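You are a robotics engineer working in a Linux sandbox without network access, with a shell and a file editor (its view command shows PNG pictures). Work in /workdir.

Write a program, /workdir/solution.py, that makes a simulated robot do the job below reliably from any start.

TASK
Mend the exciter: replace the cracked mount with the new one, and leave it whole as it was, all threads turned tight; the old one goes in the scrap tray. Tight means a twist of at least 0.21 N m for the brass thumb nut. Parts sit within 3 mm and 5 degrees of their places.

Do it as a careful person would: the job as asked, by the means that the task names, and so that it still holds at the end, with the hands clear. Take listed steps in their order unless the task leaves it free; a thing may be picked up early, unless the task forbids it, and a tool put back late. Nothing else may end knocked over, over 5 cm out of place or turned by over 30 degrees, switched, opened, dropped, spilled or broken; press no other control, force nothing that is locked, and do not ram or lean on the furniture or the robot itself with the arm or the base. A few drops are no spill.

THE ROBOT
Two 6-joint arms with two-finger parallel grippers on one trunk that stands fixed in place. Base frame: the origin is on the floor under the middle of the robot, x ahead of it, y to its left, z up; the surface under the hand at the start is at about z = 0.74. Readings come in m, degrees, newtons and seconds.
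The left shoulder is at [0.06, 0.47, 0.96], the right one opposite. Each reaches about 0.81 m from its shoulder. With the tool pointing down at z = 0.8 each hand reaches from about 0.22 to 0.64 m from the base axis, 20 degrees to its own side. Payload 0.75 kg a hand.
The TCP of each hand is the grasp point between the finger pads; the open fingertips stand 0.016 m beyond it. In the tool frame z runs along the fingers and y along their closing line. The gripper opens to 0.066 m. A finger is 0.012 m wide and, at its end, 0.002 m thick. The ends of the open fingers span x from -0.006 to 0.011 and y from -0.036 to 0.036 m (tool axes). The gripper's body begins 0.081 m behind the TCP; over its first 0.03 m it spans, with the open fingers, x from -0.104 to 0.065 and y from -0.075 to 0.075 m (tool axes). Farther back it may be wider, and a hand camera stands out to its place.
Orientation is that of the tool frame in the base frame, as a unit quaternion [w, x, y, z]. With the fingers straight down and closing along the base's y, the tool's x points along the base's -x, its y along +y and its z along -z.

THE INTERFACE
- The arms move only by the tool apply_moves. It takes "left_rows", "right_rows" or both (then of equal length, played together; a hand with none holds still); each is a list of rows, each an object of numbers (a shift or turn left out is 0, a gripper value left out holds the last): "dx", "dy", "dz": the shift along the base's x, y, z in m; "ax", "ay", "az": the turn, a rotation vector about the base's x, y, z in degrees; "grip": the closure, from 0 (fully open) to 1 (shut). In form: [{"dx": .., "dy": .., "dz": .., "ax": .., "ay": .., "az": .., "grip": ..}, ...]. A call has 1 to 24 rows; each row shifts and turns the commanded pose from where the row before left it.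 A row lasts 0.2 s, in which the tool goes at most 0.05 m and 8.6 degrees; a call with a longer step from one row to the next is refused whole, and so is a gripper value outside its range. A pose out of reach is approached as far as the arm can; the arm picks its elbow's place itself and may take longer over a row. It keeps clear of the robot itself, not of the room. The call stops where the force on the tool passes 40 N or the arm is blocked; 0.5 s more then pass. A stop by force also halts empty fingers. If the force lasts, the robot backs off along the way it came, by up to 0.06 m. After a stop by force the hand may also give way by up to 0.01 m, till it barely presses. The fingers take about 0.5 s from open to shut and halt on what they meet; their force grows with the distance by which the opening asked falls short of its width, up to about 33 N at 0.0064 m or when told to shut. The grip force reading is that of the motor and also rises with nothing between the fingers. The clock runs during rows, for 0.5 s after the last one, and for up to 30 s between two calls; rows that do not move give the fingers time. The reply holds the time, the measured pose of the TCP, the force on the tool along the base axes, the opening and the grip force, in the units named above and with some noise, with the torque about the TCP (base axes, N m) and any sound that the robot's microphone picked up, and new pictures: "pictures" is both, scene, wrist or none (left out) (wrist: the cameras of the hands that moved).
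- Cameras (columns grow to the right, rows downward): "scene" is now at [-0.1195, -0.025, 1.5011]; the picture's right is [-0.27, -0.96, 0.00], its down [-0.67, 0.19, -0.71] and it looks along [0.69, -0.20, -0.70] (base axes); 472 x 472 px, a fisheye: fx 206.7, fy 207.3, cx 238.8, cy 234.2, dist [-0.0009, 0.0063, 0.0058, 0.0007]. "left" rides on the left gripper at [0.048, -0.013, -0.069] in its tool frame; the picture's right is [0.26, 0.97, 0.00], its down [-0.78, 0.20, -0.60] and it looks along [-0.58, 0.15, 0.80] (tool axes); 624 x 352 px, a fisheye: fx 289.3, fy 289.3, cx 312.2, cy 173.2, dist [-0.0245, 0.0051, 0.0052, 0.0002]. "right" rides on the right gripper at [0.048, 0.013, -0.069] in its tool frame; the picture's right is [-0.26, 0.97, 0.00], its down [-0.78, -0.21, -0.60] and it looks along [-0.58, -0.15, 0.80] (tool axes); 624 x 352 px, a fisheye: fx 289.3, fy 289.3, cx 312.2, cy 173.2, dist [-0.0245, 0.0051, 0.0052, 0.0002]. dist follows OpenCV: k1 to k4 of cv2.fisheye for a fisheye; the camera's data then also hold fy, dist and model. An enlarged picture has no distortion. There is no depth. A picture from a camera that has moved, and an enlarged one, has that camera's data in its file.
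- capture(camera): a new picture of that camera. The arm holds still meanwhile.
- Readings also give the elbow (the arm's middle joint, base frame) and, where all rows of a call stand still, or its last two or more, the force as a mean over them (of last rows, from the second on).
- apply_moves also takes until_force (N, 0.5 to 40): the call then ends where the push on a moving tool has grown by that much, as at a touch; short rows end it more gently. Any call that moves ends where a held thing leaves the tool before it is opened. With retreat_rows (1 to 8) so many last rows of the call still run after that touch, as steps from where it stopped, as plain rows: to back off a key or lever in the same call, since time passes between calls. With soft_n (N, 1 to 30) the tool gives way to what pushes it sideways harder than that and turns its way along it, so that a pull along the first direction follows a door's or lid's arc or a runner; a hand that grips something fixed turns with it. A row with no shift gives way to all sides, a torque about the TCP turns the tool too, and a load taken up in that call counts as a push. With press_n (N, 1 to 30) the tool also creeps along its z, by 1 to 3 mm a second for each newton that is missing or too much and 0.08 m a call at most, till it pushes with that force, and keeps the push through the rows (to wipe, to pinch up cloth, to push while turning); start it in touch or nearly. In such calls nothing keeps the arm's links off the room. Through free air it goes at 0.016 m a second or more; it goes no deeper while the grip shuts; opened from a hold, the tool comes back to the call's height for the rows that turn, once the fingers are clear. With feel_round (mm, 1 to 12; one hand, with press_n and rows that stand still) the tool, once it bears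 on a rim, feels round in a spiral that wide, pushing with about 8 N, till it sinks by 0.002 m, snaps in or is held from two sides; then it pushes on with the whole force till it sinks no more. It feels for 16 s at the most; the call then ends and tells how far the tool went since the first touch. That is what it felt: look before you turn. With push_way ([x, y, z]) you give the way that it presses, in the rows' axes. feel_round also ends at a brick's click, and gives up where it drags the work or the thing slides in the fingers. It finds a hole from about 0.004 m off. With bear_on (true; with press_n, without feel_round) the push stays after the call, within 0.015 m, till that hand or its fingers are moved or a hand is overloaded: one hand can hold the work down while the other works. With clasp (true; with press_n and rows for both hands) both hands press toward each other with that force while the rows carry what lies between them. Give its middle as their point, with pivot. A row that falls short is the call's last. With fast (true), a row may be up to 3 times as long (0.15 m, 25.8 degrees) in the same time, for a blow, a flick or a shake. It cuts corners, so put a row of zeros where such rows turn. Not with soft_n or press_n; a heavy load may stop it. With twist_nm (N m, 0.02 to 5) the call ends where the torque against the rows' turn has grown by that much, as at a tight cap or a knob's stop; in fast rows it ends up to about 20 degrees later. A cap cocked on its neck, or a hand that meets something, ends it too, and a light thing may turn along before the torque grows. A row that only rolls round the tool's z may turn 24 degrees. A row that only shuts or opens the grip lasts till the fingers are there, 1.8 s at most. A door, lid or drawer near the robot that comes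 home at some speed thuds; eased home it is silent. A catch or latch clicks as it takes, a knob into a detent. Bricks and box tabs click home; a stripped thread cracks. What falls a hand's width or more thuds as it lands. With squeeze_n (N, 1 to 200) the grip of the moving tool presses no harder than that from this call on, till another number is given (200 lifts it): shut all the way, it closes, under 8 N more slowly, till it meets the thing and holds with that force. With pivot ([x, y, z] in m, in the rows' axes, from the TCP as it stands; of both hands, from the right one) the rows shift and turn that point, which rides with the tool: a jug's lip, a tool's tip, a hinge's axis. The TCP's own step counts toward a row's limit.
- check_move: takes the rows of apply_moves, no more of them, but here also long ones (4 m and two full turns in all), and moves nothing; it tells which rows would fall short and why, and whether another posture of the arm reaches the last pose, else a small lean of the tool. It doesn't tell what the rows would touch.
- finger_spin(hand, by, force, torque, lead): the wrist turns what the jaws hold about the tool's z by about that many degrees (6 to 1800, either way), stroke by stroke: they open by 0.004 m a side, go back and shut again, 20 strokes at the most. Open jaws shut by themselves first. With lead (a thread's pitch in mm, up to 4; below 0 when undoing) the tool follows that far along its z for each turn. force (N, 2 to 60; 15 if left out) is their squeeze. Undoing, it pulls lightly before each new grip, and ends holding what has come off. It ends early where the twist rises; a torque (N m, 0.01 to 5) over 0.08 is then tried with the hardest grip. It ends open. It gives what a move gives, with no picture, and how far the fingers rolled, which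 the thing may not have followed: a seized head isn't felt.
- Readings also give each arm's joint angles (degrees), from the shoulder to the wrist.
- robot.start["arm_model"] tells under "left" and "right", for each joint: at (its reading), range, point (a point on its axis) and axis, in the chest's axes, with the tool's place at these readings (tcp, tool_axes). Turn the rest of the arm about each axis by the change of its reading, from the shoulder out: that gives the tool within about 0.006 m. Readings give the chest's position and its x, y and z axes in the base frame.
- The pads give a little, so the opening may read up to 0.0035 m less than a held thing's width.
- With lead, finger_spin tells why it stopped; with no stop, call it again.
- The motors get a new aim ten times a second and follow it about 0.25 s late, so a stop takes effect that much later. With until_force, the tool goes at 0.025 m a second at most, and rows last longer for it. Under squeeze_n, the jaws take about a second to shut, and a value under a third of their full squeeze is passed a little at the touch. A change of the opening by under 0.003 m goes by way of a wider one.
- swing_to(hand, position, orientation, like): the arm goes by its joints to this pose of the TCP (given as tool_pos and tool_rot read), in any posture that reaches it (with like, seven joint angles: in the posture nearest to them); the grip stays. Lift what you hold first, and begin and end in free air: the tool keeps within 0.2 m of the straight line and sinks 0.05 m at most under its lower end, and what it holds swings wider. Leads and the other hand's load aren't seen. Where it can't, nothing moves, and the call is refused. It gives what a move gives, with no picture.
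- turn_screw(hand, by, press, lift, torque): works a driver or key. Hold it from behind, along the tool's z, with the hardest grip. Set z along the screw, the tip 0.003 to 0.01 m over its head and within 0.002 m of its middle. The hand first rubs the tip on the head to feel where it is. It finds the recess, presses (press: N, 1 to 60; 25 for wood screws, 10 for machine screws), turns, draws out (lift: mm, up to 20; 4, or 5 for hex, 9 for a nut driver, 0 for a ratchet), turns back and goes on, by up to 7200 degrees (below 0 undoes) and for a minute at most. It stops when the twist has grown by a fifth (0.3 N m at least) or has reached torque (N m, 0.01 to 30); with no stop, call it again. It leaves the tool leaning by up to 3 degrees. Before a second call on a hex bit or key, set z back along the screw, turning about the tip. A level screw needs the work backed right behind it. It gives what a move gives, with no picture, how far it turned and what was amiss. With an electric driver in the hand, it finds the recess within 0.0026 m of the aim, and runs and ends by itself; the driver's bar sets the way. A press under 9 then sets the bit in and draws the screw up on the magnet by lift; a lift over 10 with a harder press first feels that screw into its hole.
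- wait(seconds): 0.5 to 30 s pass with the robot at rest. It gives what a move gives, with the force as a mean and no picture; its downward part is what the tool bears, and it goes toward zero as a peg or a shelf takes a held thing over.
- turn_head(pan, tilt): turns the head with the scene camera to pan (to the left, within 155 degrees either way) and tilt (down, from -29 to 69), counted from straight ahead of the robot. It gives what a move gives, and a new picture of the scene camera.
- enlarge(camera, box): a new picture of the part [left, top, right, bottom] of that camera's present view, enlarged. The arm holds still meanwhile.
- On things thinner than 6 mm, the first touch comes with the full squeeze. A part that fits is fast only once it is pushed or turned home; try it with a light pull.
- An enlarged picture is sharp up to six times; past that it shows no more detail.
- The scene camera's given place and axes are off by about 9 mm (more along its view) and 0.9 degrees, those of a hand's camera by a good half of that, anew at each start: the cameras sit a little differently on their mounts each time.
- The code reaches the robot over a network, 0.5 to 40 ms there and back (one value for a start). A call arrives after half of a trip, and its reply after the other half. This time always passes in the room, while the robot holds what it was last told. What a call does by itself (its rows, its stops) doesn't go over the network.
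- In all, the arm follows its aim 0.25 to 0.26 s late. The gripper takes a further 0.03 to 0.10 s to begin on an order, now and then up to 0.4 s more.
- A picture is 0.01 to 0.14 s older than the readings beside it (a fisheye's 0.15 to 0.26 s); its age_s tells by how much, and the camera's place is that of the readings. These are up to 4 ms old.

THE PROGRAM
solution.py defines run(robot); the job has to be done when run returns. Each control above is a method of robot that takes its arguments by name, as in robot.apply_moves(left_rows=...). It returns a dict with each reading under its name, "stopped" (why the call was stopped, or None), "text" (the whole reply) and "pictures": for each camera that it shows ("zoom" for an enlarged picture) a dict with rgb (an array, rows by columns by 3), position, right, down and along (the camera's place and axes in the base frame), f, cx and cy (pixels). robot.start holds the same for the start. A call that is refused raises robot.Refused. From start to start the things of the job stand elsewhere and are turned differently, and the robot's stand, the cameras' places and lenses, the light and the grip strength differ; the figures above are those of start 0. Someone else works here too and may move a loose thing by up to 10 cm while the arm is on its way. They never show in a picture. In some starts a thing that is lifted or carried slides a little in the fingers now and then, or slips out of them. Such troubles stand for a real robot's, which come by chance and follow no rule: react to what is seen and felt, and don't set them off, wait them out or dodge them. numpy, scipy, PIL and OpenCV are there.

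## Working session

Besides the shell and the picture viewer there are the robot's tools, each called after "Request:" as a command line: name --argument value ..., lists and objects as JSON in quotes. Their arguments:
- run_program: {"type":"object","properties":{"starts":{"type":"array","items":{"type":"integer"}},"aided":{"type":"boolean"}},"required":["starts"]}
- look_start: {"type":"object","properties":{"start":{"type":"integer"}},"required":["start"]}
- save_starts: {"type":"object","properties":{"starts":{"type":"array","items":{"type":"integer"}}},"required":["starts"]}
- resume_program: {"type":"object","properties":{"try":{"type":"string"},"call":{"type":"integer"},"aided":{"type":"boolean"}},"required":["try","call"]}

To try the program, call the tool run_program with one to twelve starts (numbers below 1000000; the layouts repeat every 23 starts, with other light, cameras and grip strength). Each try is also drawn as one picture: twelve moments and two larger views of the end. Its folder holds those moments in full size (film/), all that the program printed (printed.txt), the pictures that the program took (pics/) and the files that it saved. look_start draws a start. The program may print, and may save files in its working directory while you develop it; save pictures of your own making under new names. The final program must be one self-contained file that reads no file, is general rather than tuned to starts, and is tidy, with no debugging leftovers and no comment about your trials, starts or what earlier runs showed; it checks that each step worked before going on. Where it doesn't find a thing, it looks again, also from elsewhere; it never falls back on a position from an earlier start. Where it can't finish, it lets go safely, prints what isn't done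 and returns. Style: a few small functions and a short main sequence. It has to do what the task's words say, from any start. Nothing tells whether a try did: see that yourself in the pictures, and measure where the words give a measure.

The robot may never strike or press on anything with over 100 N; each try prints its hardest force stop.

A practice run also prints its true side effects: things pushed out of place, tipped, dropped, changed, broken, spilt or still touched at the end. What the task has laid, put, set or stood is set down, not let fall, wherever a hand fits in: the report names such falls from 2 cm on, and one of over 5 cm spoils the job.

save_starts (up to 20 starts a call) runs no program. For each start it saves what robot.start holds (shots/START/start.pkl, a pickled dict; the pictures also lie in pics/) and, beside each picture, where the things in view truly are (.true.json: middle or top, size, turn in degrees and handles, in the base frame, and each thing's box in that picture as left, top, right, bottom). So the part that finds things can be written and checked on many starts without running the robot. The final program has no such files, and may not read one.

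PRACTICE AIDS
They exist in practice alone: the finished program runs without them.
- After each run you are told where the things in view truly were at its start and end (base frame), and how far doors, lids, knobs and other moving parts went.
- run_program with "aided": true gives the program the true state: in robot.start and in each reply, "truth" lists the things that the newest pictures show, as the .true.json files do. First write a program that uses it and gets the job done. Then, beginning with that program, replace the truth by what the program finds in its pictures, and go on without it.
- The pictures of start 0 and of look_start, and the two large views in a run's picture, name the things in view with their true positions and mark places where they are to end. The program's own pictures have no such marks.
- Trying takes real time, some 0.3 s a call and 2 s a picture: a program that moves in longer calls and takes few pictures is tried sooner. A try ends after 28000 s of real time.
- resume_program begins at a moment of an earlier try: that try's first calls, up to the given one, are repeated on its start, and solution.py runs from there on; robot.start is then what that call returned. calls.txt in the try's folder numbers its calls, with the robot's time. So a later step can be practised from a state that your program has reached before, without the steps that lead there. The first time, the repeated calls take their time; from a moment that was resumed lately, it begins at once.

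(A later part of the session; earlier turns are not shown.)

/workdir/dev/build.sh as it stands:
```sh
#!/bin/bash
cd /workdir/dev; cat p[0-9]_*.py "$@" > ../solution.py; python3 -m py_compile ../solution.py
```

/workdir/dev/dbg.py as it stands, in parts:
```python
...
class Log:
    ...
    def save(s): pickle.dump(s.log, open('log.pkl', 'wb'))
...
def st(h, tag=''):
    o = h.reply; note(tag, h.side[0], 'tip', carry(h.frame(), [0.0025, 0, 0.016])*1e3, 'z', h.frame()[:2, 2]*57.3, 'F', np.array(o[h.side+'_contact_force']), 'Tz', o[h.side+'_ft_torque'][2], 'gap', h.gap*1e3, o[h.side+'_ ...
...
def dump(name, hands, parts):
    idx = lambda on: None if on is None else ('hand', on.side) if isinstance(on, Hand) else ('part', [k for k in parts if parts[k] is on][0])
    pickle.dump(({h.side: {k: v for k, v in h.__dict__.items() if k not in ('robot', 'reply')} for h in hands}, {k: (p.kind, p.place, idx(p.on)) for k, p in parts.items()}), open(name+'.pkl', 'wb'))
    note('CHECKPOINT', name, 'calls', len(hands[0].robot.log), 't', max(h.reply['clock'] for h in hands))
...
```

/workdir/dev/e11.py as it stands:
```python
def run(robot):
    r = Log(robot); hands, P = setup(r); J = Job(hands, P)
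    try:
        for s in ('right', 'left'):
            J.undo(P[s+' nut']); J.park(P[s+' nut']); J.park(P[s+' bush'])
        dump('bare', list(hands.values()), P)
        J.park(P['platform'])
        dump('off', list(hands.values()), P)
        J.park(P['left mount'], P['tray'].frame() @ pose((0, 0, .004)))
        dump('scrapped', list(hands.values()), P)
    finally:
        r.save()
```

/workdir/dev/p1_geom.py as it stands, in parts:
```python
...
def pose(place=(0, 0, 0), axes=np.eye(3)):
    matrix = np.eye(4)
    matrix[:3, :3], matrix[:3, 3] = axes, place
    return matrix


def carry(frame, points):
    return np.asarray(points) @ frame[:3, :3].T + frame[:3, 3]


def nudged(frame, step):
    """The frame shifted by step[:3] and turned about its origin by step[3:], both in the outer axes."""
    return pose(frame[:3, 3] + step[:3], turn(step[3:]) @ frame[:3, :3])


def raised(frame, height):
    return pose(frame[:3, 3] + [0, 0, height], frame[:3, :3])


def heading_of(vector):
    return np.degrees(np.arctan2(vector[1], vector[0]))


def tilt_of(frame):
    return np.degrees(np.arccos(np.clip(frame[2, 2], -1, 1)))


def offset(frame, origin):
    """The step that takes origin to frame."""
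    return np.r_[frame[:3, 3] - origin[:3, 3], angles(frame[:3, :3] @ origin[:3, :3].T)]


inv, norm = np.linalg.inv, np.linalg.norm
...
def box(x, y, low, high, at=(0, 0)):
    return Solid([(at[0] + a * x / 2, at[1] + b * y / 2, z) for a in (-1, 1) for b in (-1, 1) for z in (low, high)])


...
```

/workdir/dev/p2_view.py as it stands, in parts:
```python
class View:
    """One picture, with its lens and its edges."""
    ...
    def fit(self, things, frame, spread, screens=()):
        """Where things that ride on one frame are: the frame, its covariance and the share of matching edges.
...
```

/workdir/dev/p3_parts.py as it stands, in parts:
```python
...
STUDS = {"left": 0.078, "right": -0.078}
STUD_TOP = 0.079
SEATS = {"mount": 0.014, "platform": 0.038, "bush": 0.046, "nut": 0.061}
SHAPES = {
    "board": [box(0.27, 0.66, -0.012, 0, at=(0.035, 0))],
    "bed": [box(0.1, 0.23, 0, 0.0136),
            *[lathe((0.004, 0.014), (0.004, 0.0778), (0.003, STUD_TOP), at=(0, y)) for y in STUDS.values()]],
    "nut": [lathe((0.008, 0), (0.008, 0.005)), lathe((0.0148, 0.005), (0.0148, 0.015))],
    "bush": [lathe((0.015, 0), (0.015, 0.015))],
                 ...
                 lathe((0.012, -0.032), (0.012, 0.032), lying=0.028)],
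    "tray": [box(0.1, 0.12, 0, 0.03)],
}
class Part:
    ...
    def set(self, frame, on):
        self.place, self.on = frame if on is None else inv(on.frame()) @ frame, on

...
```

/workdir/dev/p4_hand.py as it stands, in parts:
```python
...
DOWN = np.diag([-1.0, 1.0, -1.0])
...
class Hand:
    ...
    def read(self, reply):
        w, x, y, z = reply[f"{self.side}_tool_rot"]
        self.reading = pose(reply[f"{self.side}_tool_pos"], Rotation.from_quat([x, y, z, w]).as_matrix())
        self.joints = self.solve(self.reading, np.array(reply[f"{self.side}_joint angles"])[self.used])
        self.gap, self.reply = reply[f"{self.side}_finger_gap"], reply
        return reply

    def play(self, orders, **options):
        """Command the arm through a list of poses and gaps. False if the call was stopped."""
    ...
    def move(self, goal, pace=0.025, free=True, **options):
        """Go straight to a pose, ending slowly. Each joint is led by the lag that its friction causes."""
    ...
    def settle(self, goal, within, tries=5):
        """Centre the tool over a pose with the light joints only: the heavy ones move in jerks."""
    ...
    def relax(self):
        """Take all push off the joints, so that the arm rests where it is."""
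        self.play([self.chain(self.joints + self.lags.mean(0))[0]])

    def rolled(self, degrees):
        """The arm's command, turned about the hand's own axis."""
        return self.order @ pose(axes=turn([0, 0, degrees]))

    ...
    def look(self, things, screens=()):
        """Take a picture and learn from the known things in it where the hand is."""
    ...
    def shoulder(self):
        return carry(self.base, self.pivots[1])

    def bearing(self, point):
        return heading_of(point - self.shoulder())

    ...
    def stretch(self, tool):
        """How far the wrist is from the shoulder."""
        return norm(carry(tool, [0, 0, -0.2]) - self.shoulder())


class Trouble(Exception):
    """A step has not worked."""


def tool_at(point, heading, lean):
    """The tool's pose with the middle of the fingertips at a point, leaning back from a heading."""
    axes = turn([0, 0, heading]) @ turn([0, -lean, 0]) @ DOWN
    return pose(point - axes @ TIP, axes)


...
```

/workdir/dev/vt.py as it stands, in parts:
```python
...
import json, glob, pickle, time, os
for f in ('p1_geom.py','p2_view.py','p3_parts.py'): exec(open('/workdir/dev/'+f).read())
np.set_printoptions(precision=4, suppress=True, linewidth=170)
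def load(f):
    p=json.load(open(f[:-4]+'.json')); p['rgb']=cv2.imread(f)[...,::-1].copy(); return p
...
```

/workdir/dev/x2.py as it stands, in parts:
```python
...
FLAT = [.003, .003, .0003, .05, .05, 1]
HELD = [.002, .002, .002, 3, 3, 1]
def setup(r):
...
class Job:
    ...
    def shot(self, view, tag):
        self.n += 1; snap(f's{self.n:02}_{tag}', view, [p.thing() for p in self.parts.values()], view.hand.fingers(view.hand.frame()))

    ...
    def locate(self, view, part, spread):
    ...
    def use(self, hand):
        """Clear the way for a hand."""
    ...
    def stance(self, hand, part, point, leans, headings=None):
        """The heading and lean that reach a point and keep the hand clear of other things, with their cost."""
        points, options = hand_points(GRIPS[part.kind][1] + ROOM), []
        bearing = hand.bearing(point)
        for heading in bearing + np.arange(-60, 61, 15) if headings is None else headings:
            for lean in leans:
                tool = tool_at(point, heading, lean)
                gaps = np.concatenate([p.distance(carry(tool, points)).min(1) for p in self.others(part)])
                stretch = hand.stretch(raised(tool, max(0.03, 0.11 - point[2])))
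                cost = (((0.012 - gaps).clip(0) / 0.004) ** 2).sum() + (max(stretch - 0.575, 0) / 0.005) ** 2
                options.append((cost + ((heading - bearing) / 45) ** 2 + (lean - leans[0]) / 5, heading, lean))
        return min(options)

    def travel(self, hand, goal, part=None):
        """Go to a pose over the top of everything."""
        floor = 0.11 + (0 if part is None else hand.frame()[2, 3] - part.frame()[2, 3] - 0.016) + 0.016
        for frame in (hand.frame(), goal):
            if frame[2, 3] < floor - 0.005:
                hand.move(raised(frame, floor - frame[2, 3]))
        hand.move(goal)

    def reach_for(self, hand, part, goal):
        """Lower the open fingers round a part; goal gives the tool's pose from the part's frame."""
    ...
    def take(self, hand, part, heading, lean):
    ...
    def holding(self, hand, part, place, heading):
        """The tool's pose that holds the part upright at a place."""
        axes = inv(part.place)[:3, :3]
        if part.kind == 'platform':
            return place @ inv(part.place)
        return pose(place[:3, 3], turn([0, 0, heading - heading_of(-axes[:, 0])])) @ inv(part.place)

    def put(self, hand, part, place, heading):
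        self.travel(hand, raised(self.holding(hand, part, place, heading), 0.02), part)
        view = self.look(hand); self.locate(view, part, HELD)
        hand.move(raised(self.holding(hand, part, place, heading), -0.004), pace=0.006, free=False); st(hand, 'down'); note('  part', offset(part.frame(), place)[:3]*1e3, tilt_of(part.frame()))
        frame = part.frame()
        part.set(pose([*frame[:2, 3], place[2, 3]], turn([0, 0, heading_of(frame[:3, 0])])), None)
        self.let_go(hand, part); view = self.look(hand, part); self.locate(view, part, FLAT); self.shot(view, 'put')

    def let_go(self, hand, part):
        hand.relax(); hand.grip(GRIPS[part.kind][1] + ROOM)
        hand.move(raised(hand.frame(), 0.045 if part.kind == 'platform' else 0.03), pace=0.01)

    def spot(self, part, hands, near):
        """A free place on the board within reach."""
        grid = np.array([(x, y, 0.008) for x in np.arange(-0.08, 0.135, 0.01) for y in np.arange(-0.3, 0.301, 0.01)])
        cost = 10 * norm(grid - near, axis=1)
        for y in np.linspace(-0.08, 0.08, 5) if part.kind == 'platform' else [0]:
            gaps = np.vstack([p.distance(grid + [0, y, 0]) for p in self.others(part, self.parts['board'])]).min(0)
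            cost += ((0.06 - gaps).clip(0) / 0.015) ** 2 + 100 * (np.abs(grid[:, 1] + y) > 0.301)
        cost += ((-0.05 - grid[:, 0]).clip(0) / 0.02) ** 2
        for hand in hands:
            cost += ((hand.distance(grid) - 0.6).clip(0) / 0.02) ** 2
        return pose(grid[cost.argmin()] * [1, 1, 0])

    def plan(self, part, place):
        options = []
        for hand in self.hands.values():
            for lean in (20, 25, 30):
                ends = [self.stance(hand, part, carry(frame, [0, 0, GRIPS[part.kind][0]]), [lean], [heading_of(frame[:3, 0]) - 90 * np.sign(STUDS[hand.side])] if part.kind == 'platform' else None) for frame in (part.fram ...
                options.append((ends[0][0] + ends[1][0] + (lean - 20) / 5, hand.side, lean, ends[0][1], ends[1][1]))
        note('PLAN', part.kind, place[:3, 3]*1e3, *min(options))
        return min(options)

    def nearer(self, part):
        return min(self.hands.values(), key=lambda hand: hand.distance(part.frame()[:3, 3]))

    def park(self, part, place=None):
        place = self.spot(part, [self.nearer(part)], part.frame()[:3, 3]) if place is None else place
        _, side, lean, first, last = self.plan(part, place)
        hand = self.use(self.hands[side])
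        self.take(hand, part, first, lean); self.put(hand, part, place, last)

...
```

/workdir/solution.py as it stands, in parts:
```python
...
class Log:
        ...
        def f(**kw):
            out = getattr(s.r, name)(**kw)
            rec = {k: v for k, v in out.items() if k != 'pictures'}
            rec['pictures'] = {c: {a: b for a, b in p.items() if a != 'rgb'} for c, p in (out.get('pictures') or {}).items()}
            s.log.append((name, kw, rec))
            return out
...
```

Request:
run_program --starts '[0]' --aided true

```text
start 0: the program crashed; ended at 403 s after 143 calls; force stops 0; side effects: ex nut is still touched; picture: runs/015_start0/film.png
truly, at the start (base frame, m): exciter bed middle [0.495, -0.085, 0.791], turned -90.0 degrees; motor platform middle [0.495, -0.085, 0.817], turned -90.0 degrees; mount middle [0.381, 0.117, 0.759], turned -5.0 degrees; top bush middle [0.495, -0.007, 0.805], turned -90.0 degrees; mount middle [0.495, -0.163, 0.778], turned -90.0 degrees; top bush middle [0.495, -0.163, 0.805], turned -90.0 degrees; brass thumb nut middle [0.495, -0.007, 0.82], turned -90.0 degrees; brass thumb nut middle [0.495, -0.163, 0.82], turned -90.0 degrees; cracked mount middle [0.495, -0.007, 0.778], turned -90.0 degrees; scrap tray top [0.47, -0.33, 0.756], turned -90.0 degrees; scrap tray middle [0.47, -0.33, 0.767], turned -90.0 degrees; exciter repair board middle [0.53, -0.085, 0.746], turned -90.0 degrees
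truly, at the end (base frame, m): exciter bed middle [0.492, -0.088, 0.791], turned -91.0 degrees; motor platform middle [0.492, -0.088, 0.817], turned -91.0 degrees; mount middle [0.381, 0.116, 0.759], turned -5.0 degrees; top bush middle [0.492, -0.01, 0.805], turned 162.0 degrees; mount middle [0.491, -0.166, 0.778], turned -91.0 degrees; top bush middle [0.58, -0.284, 0.759], turned -106.0 degrees; brass thumb nut middle [0.493, -0.01, 0.825], turned 100.0 degrees; brass thumb nut middle [0.602, -0.216, 0.759], turned -178.0 degrees; cracked mount middle [0.493, -0.01, 0.778], turned -91.0 degrees; scrap tray top [0.47, -0.33, 0.756], turned -90.0 degrees; exciter repair board middle [0.53, -0.085, 0.746], turned -90.0 degrees; exciter leaflet middle [0.785, -0.052, 0.873], turned -90.0 degrees; scrap tray middle [0.47, -0.33, 0.767], turned -90.0 degrees; red t-shirt middle [0.786, 0.285, 0.751]
6 -2 t 267.8 
look right [-0.2 0.1 -0.4 0.2 0.0 0.1] 0.68
  locate bed [-0.0 0.0 0.1 -0.0 -0.0 0.0] -> [0.1 0.1 0.1] 0.61
  locate nut [0.0 0.0 0.8 0.0 -0.0 0.0] -> [1.1 78.1 63.2] 0.90
spun r tip [-0.3 73.8 57.0] z [9.6 10.1] F [8.5 7.8 -3.1] Tz -0.03 gap 40.50 0.00 q6 -2 t 296.8 
look right [0.4 0.1 0.3 -0.1 0.1 0.0] 0.71
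  locate bed [-0.0 0.0 0.0 0.0 -0.0 0.0] -> [0.1 0.1 0.2] 0.63
  locate nut [-0.0 0.0 0.9 0.0 0.0 0.0] -> [1.0 78.1 64.2] 0.91
spun r tip [1.1 74.7 59.8] z [9.9 10.4] F [1.3 0.1 -3.5] Tz 0.04 gap 40.30 0.10 q6 -2 t 322.3 
look right [0.2 0.3 0.2 0.1 0.0 -0.0] 0.66
  locate bed [0.1 0.0 0.1 0.0 0.0 0.2] -> [0.3 0.2 0.2] 0.57
  locate nut [0.0 0.0 0.7 0.0 0.0 0.0] -> [1.0 78.2 65.0] 0.90
spun r tip [0.7 75.6 61.1] z [9.9 10.2] F [3.4 3.7 -1.5] Tz 0.00 gap 39.20 0.10 q6 -2 t 355.5 
look right [0.1 0.4 -0.3 -0.1 0.2 -0.0] 0.68
  locate bed [-0.2 0.1 0.5 0.0 0.0 0.0] -> [0.1 0.2 0.7] 0.67
  locate nut [0.1 -0.0 0.2 0.1 0.0 0.0] -> [0.9 78.2 65.6] 0.91
spun r tip [0.5 74.3 55.1] z [9.7 10.1] F [15.1 15.3 -1.0] Tz 0.05 gap 39.80 0.10 q6 -2 t 380.8 
PLAN nut [130.0 -260.0 0.0] 5.14 right 20 46.75 12.47
look right [0.5 -0.5 0.3 0.2 0.2 0.1] 0.76
  locate bed [-0.1 0.0 0.0 -0.0 0.0 -0.0] -> [-0.0 0.3 0.7] 0.75
look right [-0.0 -0.0 0.4 -0.0 0.1 -0.1] 0.76
  locate bed [-0.1 -0.0 0.0 0.0 0.0 -0.0] -> [-0.1 0.3 0.7] 0.74
  miss [2.3 0.1 3.6 0.1 -0.3 -0.2]
  miss [-0.6 -1.6 0.2 -0.2 -0.2 -0.2]
at r tip [0.4 77.7 72.0] z [12.9 14.1] F [-3.6 -2.8 -0.9] Tz 0.04 gap 43.60 0.00 q6 -2 t 398.7 
shut r tip [1.0 78.4 72.3] z [13.0 14.3] F [8.8 9.2 -0.3] Tz 0.02 gap 29.20 13.40 q6 -2 t 401.5 
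lift r tip [0.0 76.9 76.0] z [12.7 13.8] F [1.5 0.4 -13.6] Tz -0.07 gap 29.10 12.70 q6 -2 t 403.2 
Traceback (most recent call last):
  File "solution.py", line 681, in run
    J.undo(P[s+' nut']); J.park(P[s+' nut']); J.park(P[s+' bush'])
                         ~~~~~~^^^^^^^^^^^^^
  File "solution.py", line 655, in park
    self.take(hand, part, first, lean); self.put(hand, part, place, last)
    ~~~~~~~~~^^^^^^^^^^^^^^^^^^^^^^^^^
  File "solution.py", line 605, in take
    if hand.frame()[2, 3] < start[2, 3] + height - 0.009: raise Trouble('stuck')
                                                          ^^^^^^^^^^^^^^^^^^^^^^
<run_path>.Trouble: stuck
```

```bash
cd /workdir/runs/015_start0; cut -c1-150 printed.txt | grep -v -e '^look' -e 'locate bed' | head -52; ls s*.png
```

```text
cal 0.83
cal 0.85
  miss [-0.4 1.2 1.8 -0.1 0.1 -0.1]
at r tip [0.5 -78.7 67.3] z [0.4 0.5] F [9.4 5.7 -0.6] Tz 0.03 gap 44.10 0.10 q6 -3 t 17.8 
  locate nut [-0.0 0.0 1.3 -0.0 0.0 0.0] -> [0.4 -77.9 62.5] 0.86
spun r tip [1.6 -79.2 68.5] z [0.3 0.5] F [7.0 5.8 0.3] Tz 0.03 gap 39.80 0.20 q6 -3 t 38.3 
  locate nut [0.0 0.1 1.2 -0.0 0.0 -0.0] -> [0.4 -77.8 63.8] 0.84
spun r tip [0.8 -78.4 68.3] z [-0.0 0.4] F [8.6 5.8 0.5] Tz 0.08 gap 39.80 0.10 q6 -4 t 56.0 
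  locate nut [0.1 0.0 1.3 -0.0 0.0 0.0] -> [0.4 -77.8 65.1] 0.82
spun r tip [1.9 -76.5 69.5] z [0.2 0.8] F [8.2 5.4 0.4] Tz 0.12 gap 39.50 0.10 q6 -4 t 73.5 
  locate nut [0.1 0.0 1.3 -0.0 0.1 0.0] -> [0.4 -77.8 66.3] 0.79
spun r tip [3.4 -77.4 68.9] z [0.2 0.8] F [5.5 3.2 0.9] Tz -0.02 gap 39.70 0.00 q6 -4 t 91.1 
  locate nut [0.0 0.1 1.6 -0.0 0.1 0.0] -> [0.3 -77.8 67.9] 0.82
spun r tip [2.2 -76.7 69.7] z [-0.0 0.8] F [8.4 5.1 0.5] Tz 0.10 gap 39.50 0.00 q6 -4 t 109.3 
  locate nut [0.1 -0.1 1.4 0.0 0.1 -0.0] -> [0.4 -78.0 69.3] 0.79
spun r tip [2.6 -77.8 69.2] z [-0.0 0.7] F [8.5 6.1 0.3] Tz 0.06 gap 39.70 0.00 q6 -4 t 127.0 
  locate nut [0.1 -0.0 0.0 -0.0 0.1 -0.0] -> [0.3 -77.8 69.3] 0.81
spun r tip [2.5 -77.3 70.3] z [-0.2 0.7] F [6.8 5.2 -0.7] Tz 0.06 gap 39.90 0.20 q6 -4 t 144.1 
PLAN nut [110.0 -130.0 0.0] 4.05 right 20 35.21 25.07
  miss [0.3 0.1 1.7 -0.1 0.1 -0.1]
at r tip [-0.4 -78.2 73.3] z [16.1 11.4] F [2.5 1.5 3.9] Tz 0.02 gap 43.80 0.10 q6 -2 t 158.3 
shut r tip [-0.3 -78.3 73.4] z [16.0 11.7] F [2.2 0.6 -0.4] Tz 0.03 gap 27.50 12.80 q6 -3 t 161.1 
lift r tip [-0.5 -77.6 89.0] z [15.8 11.5] F [0.2 -0.1 -8.2] Tz -0.09 gap 27.50 13.00 q6 -3 t 162.8 
lift r tip [-0.8 -76.7 97.1] z [15.8 11.8] F [0.9 1.3 -6.7] Tz 0.00 gap 27.50 13.20 q6 -3 t 164.4 
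  locate nut [0.6 0.4 0.0 1.2 -0.1 -0.0] -> [2.4 -75.1 92.0] 0.90
  inhand [-3.7 -2.3 20.2 5.5 -19.1 35.5]
  locate nut [0.4 -0.1 -0.2 -0.2 -0.5 -0.0] -> [108.5 -129.7 16.5] 0.91
down r tip [110.3 -129.6 3.2] z [17.8 8.1] F [-3.5 -0.8 4.8] Tz 0.03 gap 27.50 13.20 q6 -2 t 175.8 
  part [2.0 0.8 -1.3] 0.80
  locate nut [-1.6 -0.2 -0.1 0.0 -0.0 -0.0] -> [110.4 -129.4 -0.1] 0.62
PLAN bush [90.0 -200.0 0.0] 8.12 right 20 35.21 19.41
  miss [-1.6 -0.9 -0.0 -0.1 0.1 -0.1]
at r tip [-1.0 -78.9 50.8] z [15.5 11.1] F [1.2 0.4 -2.9] Tz -0.03 gap 44.20 0.10 q6 -1 t 197.7 
shut r tip [-0.5 -78.9 51.3] z [15.5 11.4] F [0.7 0.4 0.0] Tz 0.01 gap 28.70 16.20 q6 -2 t 200.3 
lift r tip [-0.3 -78.2 67.5] z [15.5 11.3] F [0.1 -0.5 -7.2] Tz -0.05 gap 28.70 16.10 q6 -2 t 202.0 
lift r tip [0.1 -79.0 97.2] z [15.5 11.1] F [-0.3 -0.5 -7.3] Tz 0.02 gap 28.70 15.70 q6 -1 t 204.2 
  locate bush [0.7 -0.3 0.5 0.6 0.7 -0.0] -> [1.7 -77.8 91.9] 0.68
  inhand [-4.0 -2.4 20.8 5.7 -19.4 35.5]
  locate bush [0.0 -0.0 0.0 -0.2 -0.1 0.0] -> [88.4 -202.8 21.6] 0.70
down r tip [88.2 -200.0 5.2] z [18.6 6.3] F [-12.7 -5.2 11.0] Tz 0.09 gap 28.70 15.70 q6 -1 t 216.3 
  part [-0.3 0.4 0.4] 0.24
  locate bush [0.4 0.4 0.2 0.0 0.0 -0.0] -> [90.1 -199.3 0.2] 0.93
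  miss [-0.4 0.6 0.1 0.0 0.3 0.1]
at r tip [0.8 76.5 68.6] z [10.4 10.8] F [2.7 3.0 4.0] Tz -0.04 gap 43.90 0.10 q6 -2 t 236.2 
  locate nut [-0.0 0.0 1.4 0.0 -0.0 -0.0] -> [1.2 78.1 62.4] 0.91
spun r tip [0.2 75.0 61.7] z [10.1 10.4] F [12.4 11.7 -1.4] Tz 0.04 gap 40.40 0.20 q6 -2 t 267.8 
  locate nut [0.0 0.0 0.8 0.0 -0.0 0.0] -> [1.1 78.1 63.2] 0.90
spun r tip [-0.3 73.8 57.0] z [9.6 10.1] F [8.5 7.8 -3.1] Tz -0.03 gap 40.50 0.00 q6 -2 t 296.8 
  locate nut [-0.0 0.0 0.9 0.0 0.0 0.0] -> [1.0 78.1 64.2] 0.91
spun r tip [1.1 74.7 59.8] z [9.9 10.4] F [1.3 0.1 -3.5] Tz 0.04 gap 40.30 0.10 q6 -2 t 322.3 
  locate nut [0.0 0.0 0.7 0.0 0.0 0.0] -> [1.0 78.2 65.0] 0.90
spun r tip [0.7 75.6 61.1] z [9.9 10.2] F [3.4 3.7 -1.5] Tz 0.00 gap 39.20 0.10 q6 -2 t 355.5 
s01_over.png
s02_over.png
s03_held.png
s04_put.png
s05_over.png
s06_held.png
s07_put.png
s08_over.png
s09_over.png
```

```bash
cd /workdir/runs/015_start0; python3 - <<'E'
import glob,os,json
fs=sorted(glob.glob('s*.png')+['solution.py','log.pkl','film.png'],key=os.path.getmtime); t0=os.path.getmtime(fs[0])
print([(f,round(os.path.getmtime(f)-t0)) for f in fs])
fs=sorted(glob.glob('pics/*.png')); calls={l.split()[0]:l.split()[1] for l in open('calls.txt') if l[0].isdigit()}
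print([(os.path.basename(f)[:3],round(os.path.getmtime(f)-t0),json.load(open(f[:-3]+'json')).get('time_s')) for f in fs])
E
head -3 calls.txt; nproc; ls -la --time-style=full-iso ../007_start*/film.png ../007_start*/solution.py ../007_start*/log.pkl
```

```text
[('film.png', 0), ('solution.py', 1797878923), ('s01_over.png', 1797878938), ('s02_over.png', 1797879084), ('s03_held.png', 1797879095), ('s04_put.png', 1797879111), ('s05_over.png', 1797879122), ('s06_held.png', 1797879133), ('s07_put.png', 1797879150), ('s08_over.png', 1797879160), ('s09_over.png', 1797879375), ('log.pkl', 1797879385)]
[('000', 0, None), ('000', 0, None), ('000', 0, None), ('001', 0, None), ('002', 0, None), ('007', 0, None), ('010', 0, None), ('023', 0, None), ('031', 0, None), ('038', 0, None), ('045', 0, None), ('052', 0, None), ('059', 0, None), ('066', 0, None), ('071', 0, None), ('073', 0, None), ('081', 0, None), ('086', 0, None), ('092', 0, None), ('098', 0, None), ('100', 0, None), ('109', 0, None), ('114', 0, None), ('119', 0, None), ('124', 0, None), ('126', 0, None), ('138', 0, None), ('144', 0, None), ('151', 0, None), ('157', 0, None), ('163', 0, None), ('168', 0, None), ('170', 0, None)]
1 0.0 s capture
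2 0.6 s capture
3 4.4 s apply_moves
2
-rw-r--r-- 1 agent agent 1044347 1970-01-01 00:00:00.000000000 +0000 ../007_start0/film.png
-rw-r--r-- 1 agent agent  821678 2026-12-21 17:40:20.436084490 +0000 ../007_start0/log.pkl
-rw-r--r-- 1 agent agent    6068 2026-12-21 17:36:34.803434929 +0000 ../007_start0/solution.py
-rw-r--r-- 1 agent agent 1029853 1970-01-01 00:00:00.000000000 +0000 ../007_start11/film.png
-rw-r--r-- 1 agent agent  813926 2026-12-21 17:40:27.036084490 +0000 ../007_start11/log.pkl
-rw-r--r-- 1 agent agent    6068 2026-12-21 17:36:34.538533342 +0000 ../007_start11/solution.py
-rw-r--r-- 1 agent agent 1056097 1970-01-01 00:00:00.000000000 +0000 ../007_start13/film.png
-rw-r--r-- 1 agent agent  814817 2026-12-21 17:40:26.940084490 +0000 ../007_start13/log.pkl
-rw-r--r-- 1 agent agent    6068 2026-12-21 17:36:33.213687682 +0000 ../007_start13/solution.py
-rw-r--r-- 1 agent agent 1070551 1970-01-01 00:00:00.000000000 +0000 ../007_start3/film.png
-rw-r--r-- 1 agent agent  814172 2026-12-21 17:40:25.300084490 +0000 ../007_start3/log.pkl
-rw-r--r-- 1 agent agent    6068 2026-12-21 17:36:37.300925969 +0000 ../007_start3/solution.py
```

```bash
cd /workdir/dev; export OMP_NUM_THREADS=1 OPENBLAS_NUM_THREADS=1; cat > t9.py <<'E'
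from vt import *
import cProfile,pstats
cv2.setNumThreads(1)
pic=load('../runs/015_start0/pics/010_right.png'); base=inv(pose([.495,-.085,.752]))
T=[(SHAPES['board'],pose()),(SHAPES['bed'],pose()),(SHAPES['platform'],pose((0,0,.038))),(SHAPES['tray'],pose((-.025,-.245,0)))]+[(SHAPES[k],pose((0,y,SEATS[k]))) for y in STUDS.values() for k in ('mount','bush','nut')]
v=View(pic); v.pose=base@v.pose
F,C,sh=v.fit(T,pose(),[.01,.01,.01,2,2,2]); print(sh); v.pose=inv(F)@v.pose
def go():
    for _ in range(5):
        w=View(pic); w.pose=v.pose; print(w.fit(T,pose(),[.002,.002,.002,.5,.5,.5])[2])
cProfile.run('go()','/tmp/p'); pstats.Stats('/tmp/p').sort_stats('tottime').print_stats(9)
E
python3 t9.py | grep -v '^$' | cut -c1-150
```

```text
0.4853251318040467
0.4834828167625648
0.4834828167625648
0.4834828167625648
0.4834828167625648
0.4834828167625648
Mon Dec 21 18:58:11 2026    /tmp/p
         122034 function calls in 1.481 seconds
   Ordered by: internal time
   List reduced from 160 to 9 due to restriction <9>
   ncalls  tottime  percall  cumtime  percall filename:lineno(function)
      510    0.293    0.001    0.471    0.001 <string>:70(hides)
       10    0.253    0.025    0.448    0.045 <string>:66(search)
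     3945    0.247    0.000    0.247    0.000 {method 'reduce' of 'numpy.ufunc' objects}
       80    0.212    0.003    0.212    0.003 {remap}
       30    0.074    0.002    0.701    0.023 <string>:32(contour)
     1980    0.041    0.000    0.041    0.000 <string>:23(carry)
       80    0.029    0.000    0.242    0.003 <string>:28(sample)
       15    0.025    0.002    0.025    0.002 {GaussianBlur}
```

```bash
cd /workdir/dev; ls -la --time-style=full-iso x2.py p4_hand.py e11.py; ls ../runs | tail -3; cat p4_hand.py | sed -n 1,140p
```

```text
-rw-r--r-- 1 agent agent  468 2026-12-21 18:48:17.604084490 +0000 e11.py
-rw-r--r-- 1 agent agent 9584 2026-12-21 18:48:17.596960443 +0000 p4_hand.py
-rw-r--r-- 1 agent agent 9753 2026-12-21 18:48:17.600084490 +0000 x2.py
013_start0
014_start0
015_start0


# ---------------------------------------------------------------- the arms

OPEN = 0.066
TIP = np.array([0.002, 0, 0.016])
DOWN = np.diag([-1.0, 1.0, -1.0])
FRICTION = np.array([0.12, 1.3, 0.6, 0.25, 0.4, 0.25])
LIGHT = [0, 3, 4, 5]


class Hand:
    """One arm. Its poses are in the bed's frame, corrected by what its camera has seen."""

    def __init__(self, robot, side, base):
        self.robot, self.side, self.base = robot, side, base
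        model, chest = robot.start["arm_model"][side], np.array(robot.start["chest position"])
        self.used = np.any(model["axis"], axis=1)
        self.home, self.pivots = np.array(model["at"])[self.used], np.array(model["point"])[self.used] + chest
        self.axes = np.array(model["axis"])[self.used]
        self.axes /= norm(self.axes, axis=1, keepdims=True)
        self.tool = pose(model["tcp"] + chest, Rotation.from_matrix(np.transpose(model["tool_axes"])).as_matrix())
        self.error = np.zeros(18)
        self.doubt = np.diag(np.square([1, 0.7, 0.7, 2.5, 2.5, 3.5, 0.015, 0.015, 0.012, 0.1, 0.1, 1.5,
                                        0.0015, 0.001, 0.0015, 0.3, 0.3, 0.3]))
        self.rising, self.lags = np.zeros(6, bool), np.array([0, -0.3, -0.65, 0, 0, 0]) + [FRICTION, -FRICTION]
        self.read(robot.start)
        self.order, self.camera = self.reading, None

    def chain(self, joints):
        """The tool's pose at these joint angles, and its step for a degree of each joint."""
        link, axes, pivots = np.eye(4), [], []
        for axis, pivot, matrix in zip(self.axes, self.pivots, turn(self.axes * (joints - self.home)[:, None])):
            axes.append(link[:3, :3] @ axis)
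            pivots.append(carry(link, pivot))
            link = link @ pose(pivot - matrix @ pivot, matrix)
        tool = link @ self.tool
        return tool, np.vstack([np.radians(np.cross(axes, tool[:3, 3] - np.array(pivots))).T, np.transpose(axes)])

    def solve(self, goal, joints):
        for _ in range(40):
            tool, jacobian = self.chain(joints)
            step = np.linalg.solve(jacobian, offset(goal, tool))
            joints = joints + step / max(1, np.abs(step).max() / 10)
            if np.abs(step).max() < 1e-3:
                return joints
        raise Trouble(f"a pose is out of the {self.side} arm's reach")

    def frame(self, error=None):
        """Where the tool is."""
        error = self.error if error is None else error
        return nudged(self.base, error[6:12]) @ self.chain(self.joints + error[:6])[0] @ nudged(np.eye(4), error[12:])

    def joints_for(self, goal, near):
        goal = inv(nudged(self.base, self.error[6:12])) @ goal @ inv(nudged(np.eye(4), self.error[12:]))
        return self.solve(goal, near + self.error[:6]) - self.error[:6]

    def read(self, reply):
        w, x, y, z = reply[f"{self.side}_tool_rot"]
        self.reading = pose(reply[f"{self.side}_tool_pos"], Rotation.from_quat([x, y, z, w]).as_matrix())
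        self.joints = self.solve(self.reading, np.array(reply[f"{self.side}_joint angles"])[self.used])
        self.gap, self.reply = reply[f"{self.side}_finger_gap"], reply
        return reply

    def play(self, orders, **options):
        """Command the arm through a list of poses and gaps. False if the call was stopped."""
        rows = []
        for order in orders:
            if np.ndim(order) == 0:
                rows.append({"grip": float(np.clip(1 - order / OPEN, 0, 1))})
                continue
            step = offset(order, self.order).round(7)
            rolls = norm(step[:3]) < 1e-6 and norm(np.cross(step[3:], order[:3, 2])) < 1e-3
            count = int(max(norm(step[:3]) / 0.045, norm(step[3:]) / (23 if rolls else 8.2))) + 1
            rows += [dict(zip(("dx", "dy", "dz", "ax", "ay", "az"), (step / count).tolist()))] * count
            self.order = order
        for first in range(0, len(rows), 24):
            if self.read(self.robot.apply_moves(**{f"{self.side}_rows": rows[first:first + 24]}, **options))["stopped"]:
                note("STOPPED", self.reply["stopped"])
                self.order = self.reading
                return False
        return True

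    def move(self, goal, pace=0.025, free=True, **options):
        """Go straight to a pose, ending slowly. Each joint is led by the lag that its friction causes."""
        start, joints, orders = self.frame(), self.joints, []
        step = offset(goal, start)
        length, left = max(norm(step[:3]), norm(step[3:]) / 280), [0]
        while left[-1] < length:
            left.append(left[-1] + min(pace, 0.001 + 0.6 * left[-1]))
        for share in 1 - np.array(left[-2::-1]) / left[-1]:
            joints, last = self.joints_for(nudged(start, step * share), joints), joints
            self.rising = np.where(np.abs(joints - last) > 0.005, joints > last, self.rising)
            orders.append(self.chain(joints + np.where(self.rising, *self.lags))[0])
        done = self.play(orders + orders[-1:], **options)
        if done and free:
            self.lags += np.where([self.rising, ~self.rising], 0.4, 0.25) * (joints - self.joints).clip(-1, 1)
        return done

    def settle(self, goal, within, tries=5):
        """Centre the tool over a pose with the light joints only: the heavy ones move in jerks."""
        for _ in range(tries):
            miss = offset(goal, self.frame())
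            if norm(miss[:2]) < within:
                return True
            jacobian = self.chain(self.joints)[1][:, LIGHT]
            weights = np.array([1000, 1000, 0, 0.3, 0.3, 0.3])
            miss = np.r_[self.base[:3, :3].T @ miss[:3], 0, 0, 0]
            step = np.linalg.lstsq(jacobian * weights[:, None], miss * weights, rcond=0.01)[0]
            order = self.joints + self.lags.mean(0)
            order[LIGHT] += step + np.sign(step) * FRICTION[LIGHT]
            aim = self.joints[LIGHT] + step
            self.play([self.chain(order)[0]] * 2)
            self.lags[:, LIGHT] += 0.4 * (aim - self.joints[LIGHT]).clip(-0.5, 0.5)
        return False

    def relax(self):
        """Take all push off the joints, so that the arm rests where it is."""
        self.play([self.chain(self.joints + self.lags.mean(0))[0]])

    def rolled(self, degrees):
        """The arm's command, turned about the hand's own axis."""
        return self.order @ pose(axes=turn([0, 0, degrees]))

    def grip(self, gap, **options):
        self.play([gap, self.order], **options)
        return self.gap

    def fingers(self, tool):
        return [(FINGERS[side], tool @ pose((0, side * self.gap / 2, 0))) for side in (1, -1)]

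    def calibrate(self):
        """Find the camera's place on the hand from the open fingers in its picture."""
        view = View(self.robot.capture(camera=self.side)["pictures"][self.side])
        view.pose = self.nominal = inv(self.reading) @ view.pose
        tool, _, share = view.fit(self.fingers(np.eye(4)), np.eye(4), [0.006, 0.004, 0.007, 0.3, 0.3, 0.3])
        self.camera = inv(tool) @ view.pose
        return share

    def look(self, things, screens=()):
```

```bash
cd /workdir/dev; python3 - <<'E'
s=open('p3_parts.py').read()
s=s.replace('''    "tray": [box(0.1, 0.12, 0, 0.03)],''','''    "tray": [*[box(0.003, 0.12, 0, 0.03, at=(x, 0)) for x in (-0.0485, 0.0485)],
             *[box(0.1, 0.003, 0, 0.03, at=(0, y)) for y in (-0.0585, 0.0585)]],''')
open('p3_parts.py','w').write(s)
s=open('p4_hand.py').read()
s=s.replace('''        return norm(carry(tool, [0, 0, -0.2]) - self.shoulder())
''','''        return norm(carry(tool, [0, 0, -0.2]) - self.shoulder())

    def bend(self, tool):
        """By how many degrees the hand points down more steeply than the forearm."""
        arm = carry(tool, [0, 0, -0.2]) - self.shoulder()
        forearm = np.arctan2(arm[2], norm(arm[:2])) - np.arccos(min(norm(arm) / 0.606, 1))
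        return np.degrees(forearm + np.arctan2(-tool[2, 2], tool[:2, 2] @ arm[:2] / norm(arm[:2])))
''')
open('p4_hand.py','w').write(s)
s=open('x2.py').read()
s=s.replace('''                options.append((cost + ((heading - bearing) / 45) ** 2 + (lean - leans[0]) / 5, heading, lean))''','''                cost += (max(25 - hand.bend(tool), 0) / 4) ** 2
                options.append((cost + ((heading - bearing) / 45) ** 2, heading, lean))''')
s=s.replace("np.arange(-0.08, 0.135, 0.01)","np.arange(-0.08, 0.125, 0.01)")
s=s.replace("for lean in (20, 25, 30):","for lean in (10, 15, 20, 25, 30):").replace("+ (lean - 20) / 5, hand.side","+ abs(lean - 18) / 5, hand.side")
a=s.index('    def park(self')
s=s[:a]+'''    def park(self, part, place=None, hands=None):
        place = self.spot(part, hands or [self.nearer(part)], part.frame()[:3, 3]) if place is None else place
        _, side, lean, first, last = self.plan(part, place)
        hand = self.use(self.hands[side])
        self.take(hand, part, first, lean); self.put(hand, part, place, last)

    def stand_up(self, part):
        hand, frame = self.use(self.nearer(part)), part.frame()
        lean = min(tilt_of(frame), 18)
        place = self.spot(part, [hand], frame[:3, 3])
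        self.take(hand, part, heading_of(-frame[:2, 2]), lean)
        self.put(hand, part, place, self.stance(hand, part, place[:3, 3] + [0, 0, 0.013], [lean - tilt_of(frame)])[1])

    def bring(self, part, place):
        if self.plan(part, place)[0] > 25:
            self.park(part, hands=list(self.hands.values()))

    def scrap(self, part):
        place = self.parts['tray'].frame() @ pose((0, 0, .004))
        self.bring(part, place); self.park(part, place)

    def fit_on(self, part, y, rise=0.0):
        seat = SEATS[part.kind] + rise
        self.bring(part, self.bed.frame() @ pose((0, y, STUD_TOP)))
        _, side, lean, first, last = self.plan(part, self.bed.frame() @ pose((0, y, STUD_TOP)))
        hand = self.use(self.hands[side]); self.take(hand, part, first, lean)
        def goal(height):
            return self.holding(hand, part, self.bed.frame() @ pose((0, y, height)), last)
        def where(tag):
            local = inv(self.bed.frame()) @ part.frame(); st(hand, tag); note('  part', (local[:3, 3] - [0, y, STUD_TOP])*1e3, local[:2, 2]*57.3, heading_of(local[:2, 0])); return local[2, 3]
        self.travel(hand, goal(STUD_TOP + 0.022), part)
        for height in (0.008, None):
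            view = self.look(hand); self.locate(view, self.bed, FLAT); self.locate(view, part, HELD)
            if height: hand.move(goal(STUD_TOP + height))
        self.shot(view, 'aim')
        hand.settle(goal(STUD_TOP), 0.0008); where('aimed')
        hand.move(goal(STUD_TOP - 0.01), pace=0.004, free=False)
        middle = hand.order
        for radius in (0.003, 0.005, 0.007, 0.009):
            if where('try') < STUD_TOP - 0.004: break
            spokes = np.arange(12) * np.pi / 4
            hand.play([nudged(middle, radius * np.array([np.cos(a), np.sin(a), 0, 0, 0, (part.kind == 'platform') * 200 * np.sin(1.5 * a)])) for a in spokes] + [middle] * 2)
        else:
            raise Trouble('not in')
        hand.move(goal(seat - 0.004), pace=0.006, free=False); where('seated')
        part.set(self.bed.frame() @ pose((0, y, seat)), self.bed)
        self.let_go(hand, part); view = self.look(hand, part); self.locate(view, self.bed, FLAT); self.locate(view, part, [.001, .001, .003, 1, 1, .5]); self.shot(view, 'on')
        part.place = pose((0, y, seat))

    def nut_pose(self, nut, hand):
        point = carry(nut.frame(), [0, 0, 0.007])
        tools = [tool_at(point, hand.bearing(point), lean) for lean in range(0, 30)]
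        return next(tool for tool in tools if hand.stretch(raised(tool, 0.05)) < 0.598) @ pose((0.001, 0, 0))

    def stroke(self, hand, degrees, squeeze):
        middle, back, ahead = hand.order, hand.rolled(-degrees / 2), hand.rolled(degrees / 2)
        return hand.play([back, back, 0, middle, ahead, ahead, 0.039, middle], squeeze_n=squeeze)

    def spin(self, hand, nut, way):
        """Run the nut along its thread till it goes no farther."""
        for k in range(12):
            last, goal = nut.place[2, 3], self.nut_pose(nut, hand)
            span = 300 if tilt_of(goal @ pose(axes=DOWN)) < 7 else 90
            misses = []
            for _ in range(round(500 / span)):
                miss = offset(goal, hand.frame())[:3]; misses.append(miss)
                hand.play([nudged(hand.order, np.r_[0.6 * miss, 0, 0, 0])])
                self.stroke(hand, way * span, 8)
            view = self.look(hand, nut); self.locate(view, self.bed, FLAT); self.locate(view, nut, [.0003, .0003, .002, .3, .3, .1]); st(hand, 'spun'); note('  misses', np.array(misses).T*1e3)
            nut.place = pose([0, np.sign(nut.place[1, 3]) * 0.078, nut.place[2, 3]])
            if k > 0 and (last - nut.place[2, 3]) * way < 0.0006: break

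    def undo(self, nut):
        hand = self.use(self.nearer(nut)); self.reach_for(hand, nut, lambda: self.nut_pose(nut, hand)); hand.relax()
        self.stroke(hand, -40, 200)
        self.spin(hand, nut, -1)

    def tighten(self, nut):
        hand = self.use(self.nearer(nut)); self.reach_for(hand, nut, lambda: self.nut_pose(nut, hand)); hand.relax()
        self.spin(hand, nut, 1)
        middle = hand.order
        for k in range(6):
            hand.play([hand.rolled(-15), 0, hand.rolled(-15)], squeeze_n=200); st(hand, 'tight0')
            done = hand.play([hand.rolled(1.5 * i) for i in range(1, 21)], twist_nm=0.3); st(hand, 'tight1')
            hand.play([0.04, middle])
            if not done: break
        self.let_go(hand, nut)
'''
open('x2.py','w').write(s)
E
cat > e11.py <<'E'
def run(robot):
    r = Log(robot); hands, P = setup(r); J = Job(hands, P); H = list(hands.values())
    try:
        for s in ('right', 'left'):
            J.undo(P[s+' nut']); J.park(P[s+' nut']); J.park(P[s+' bush'])
        dump('bare', H, P)
        J.park(P['platform'])
        dump('off', H, P)
        J.scrap(P['left mount'])
        dump('scrapped', H, P)
        if tilt_of(P['new mount'].frame()) > 8: J.stand_up(P['new mount'])
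        J.fit_on(P['new mount'], 0.078)
        dump('mounted', H, P)
        J.fit_on(P['platform'], 0)
        dump('platform', H, P)
        for s in ('left', 'right'):
            J.fit_on(P[s+' bush'], STUDS[s]); J.fit_on(P[s+' nut'], STUDS[s], 0.0075); dump('nut'+s, H, P); J.tighten(P[s+' nut'])
        dump('done', H, P)
        J.use(None)
    except Exception as e:
        import traceback; print(traceback.format_exc()[-400:])
    finally:
        r.save()
E
cat >> dbg.py <<'E'
_out = open('notes.txt', 'w', buffering=1)
def note(*a): _out.write(' '.join(map(fmt, a))+'\n')
E
./build.sh dbg.py x2.py e11.py
```

```text
(no output)
```

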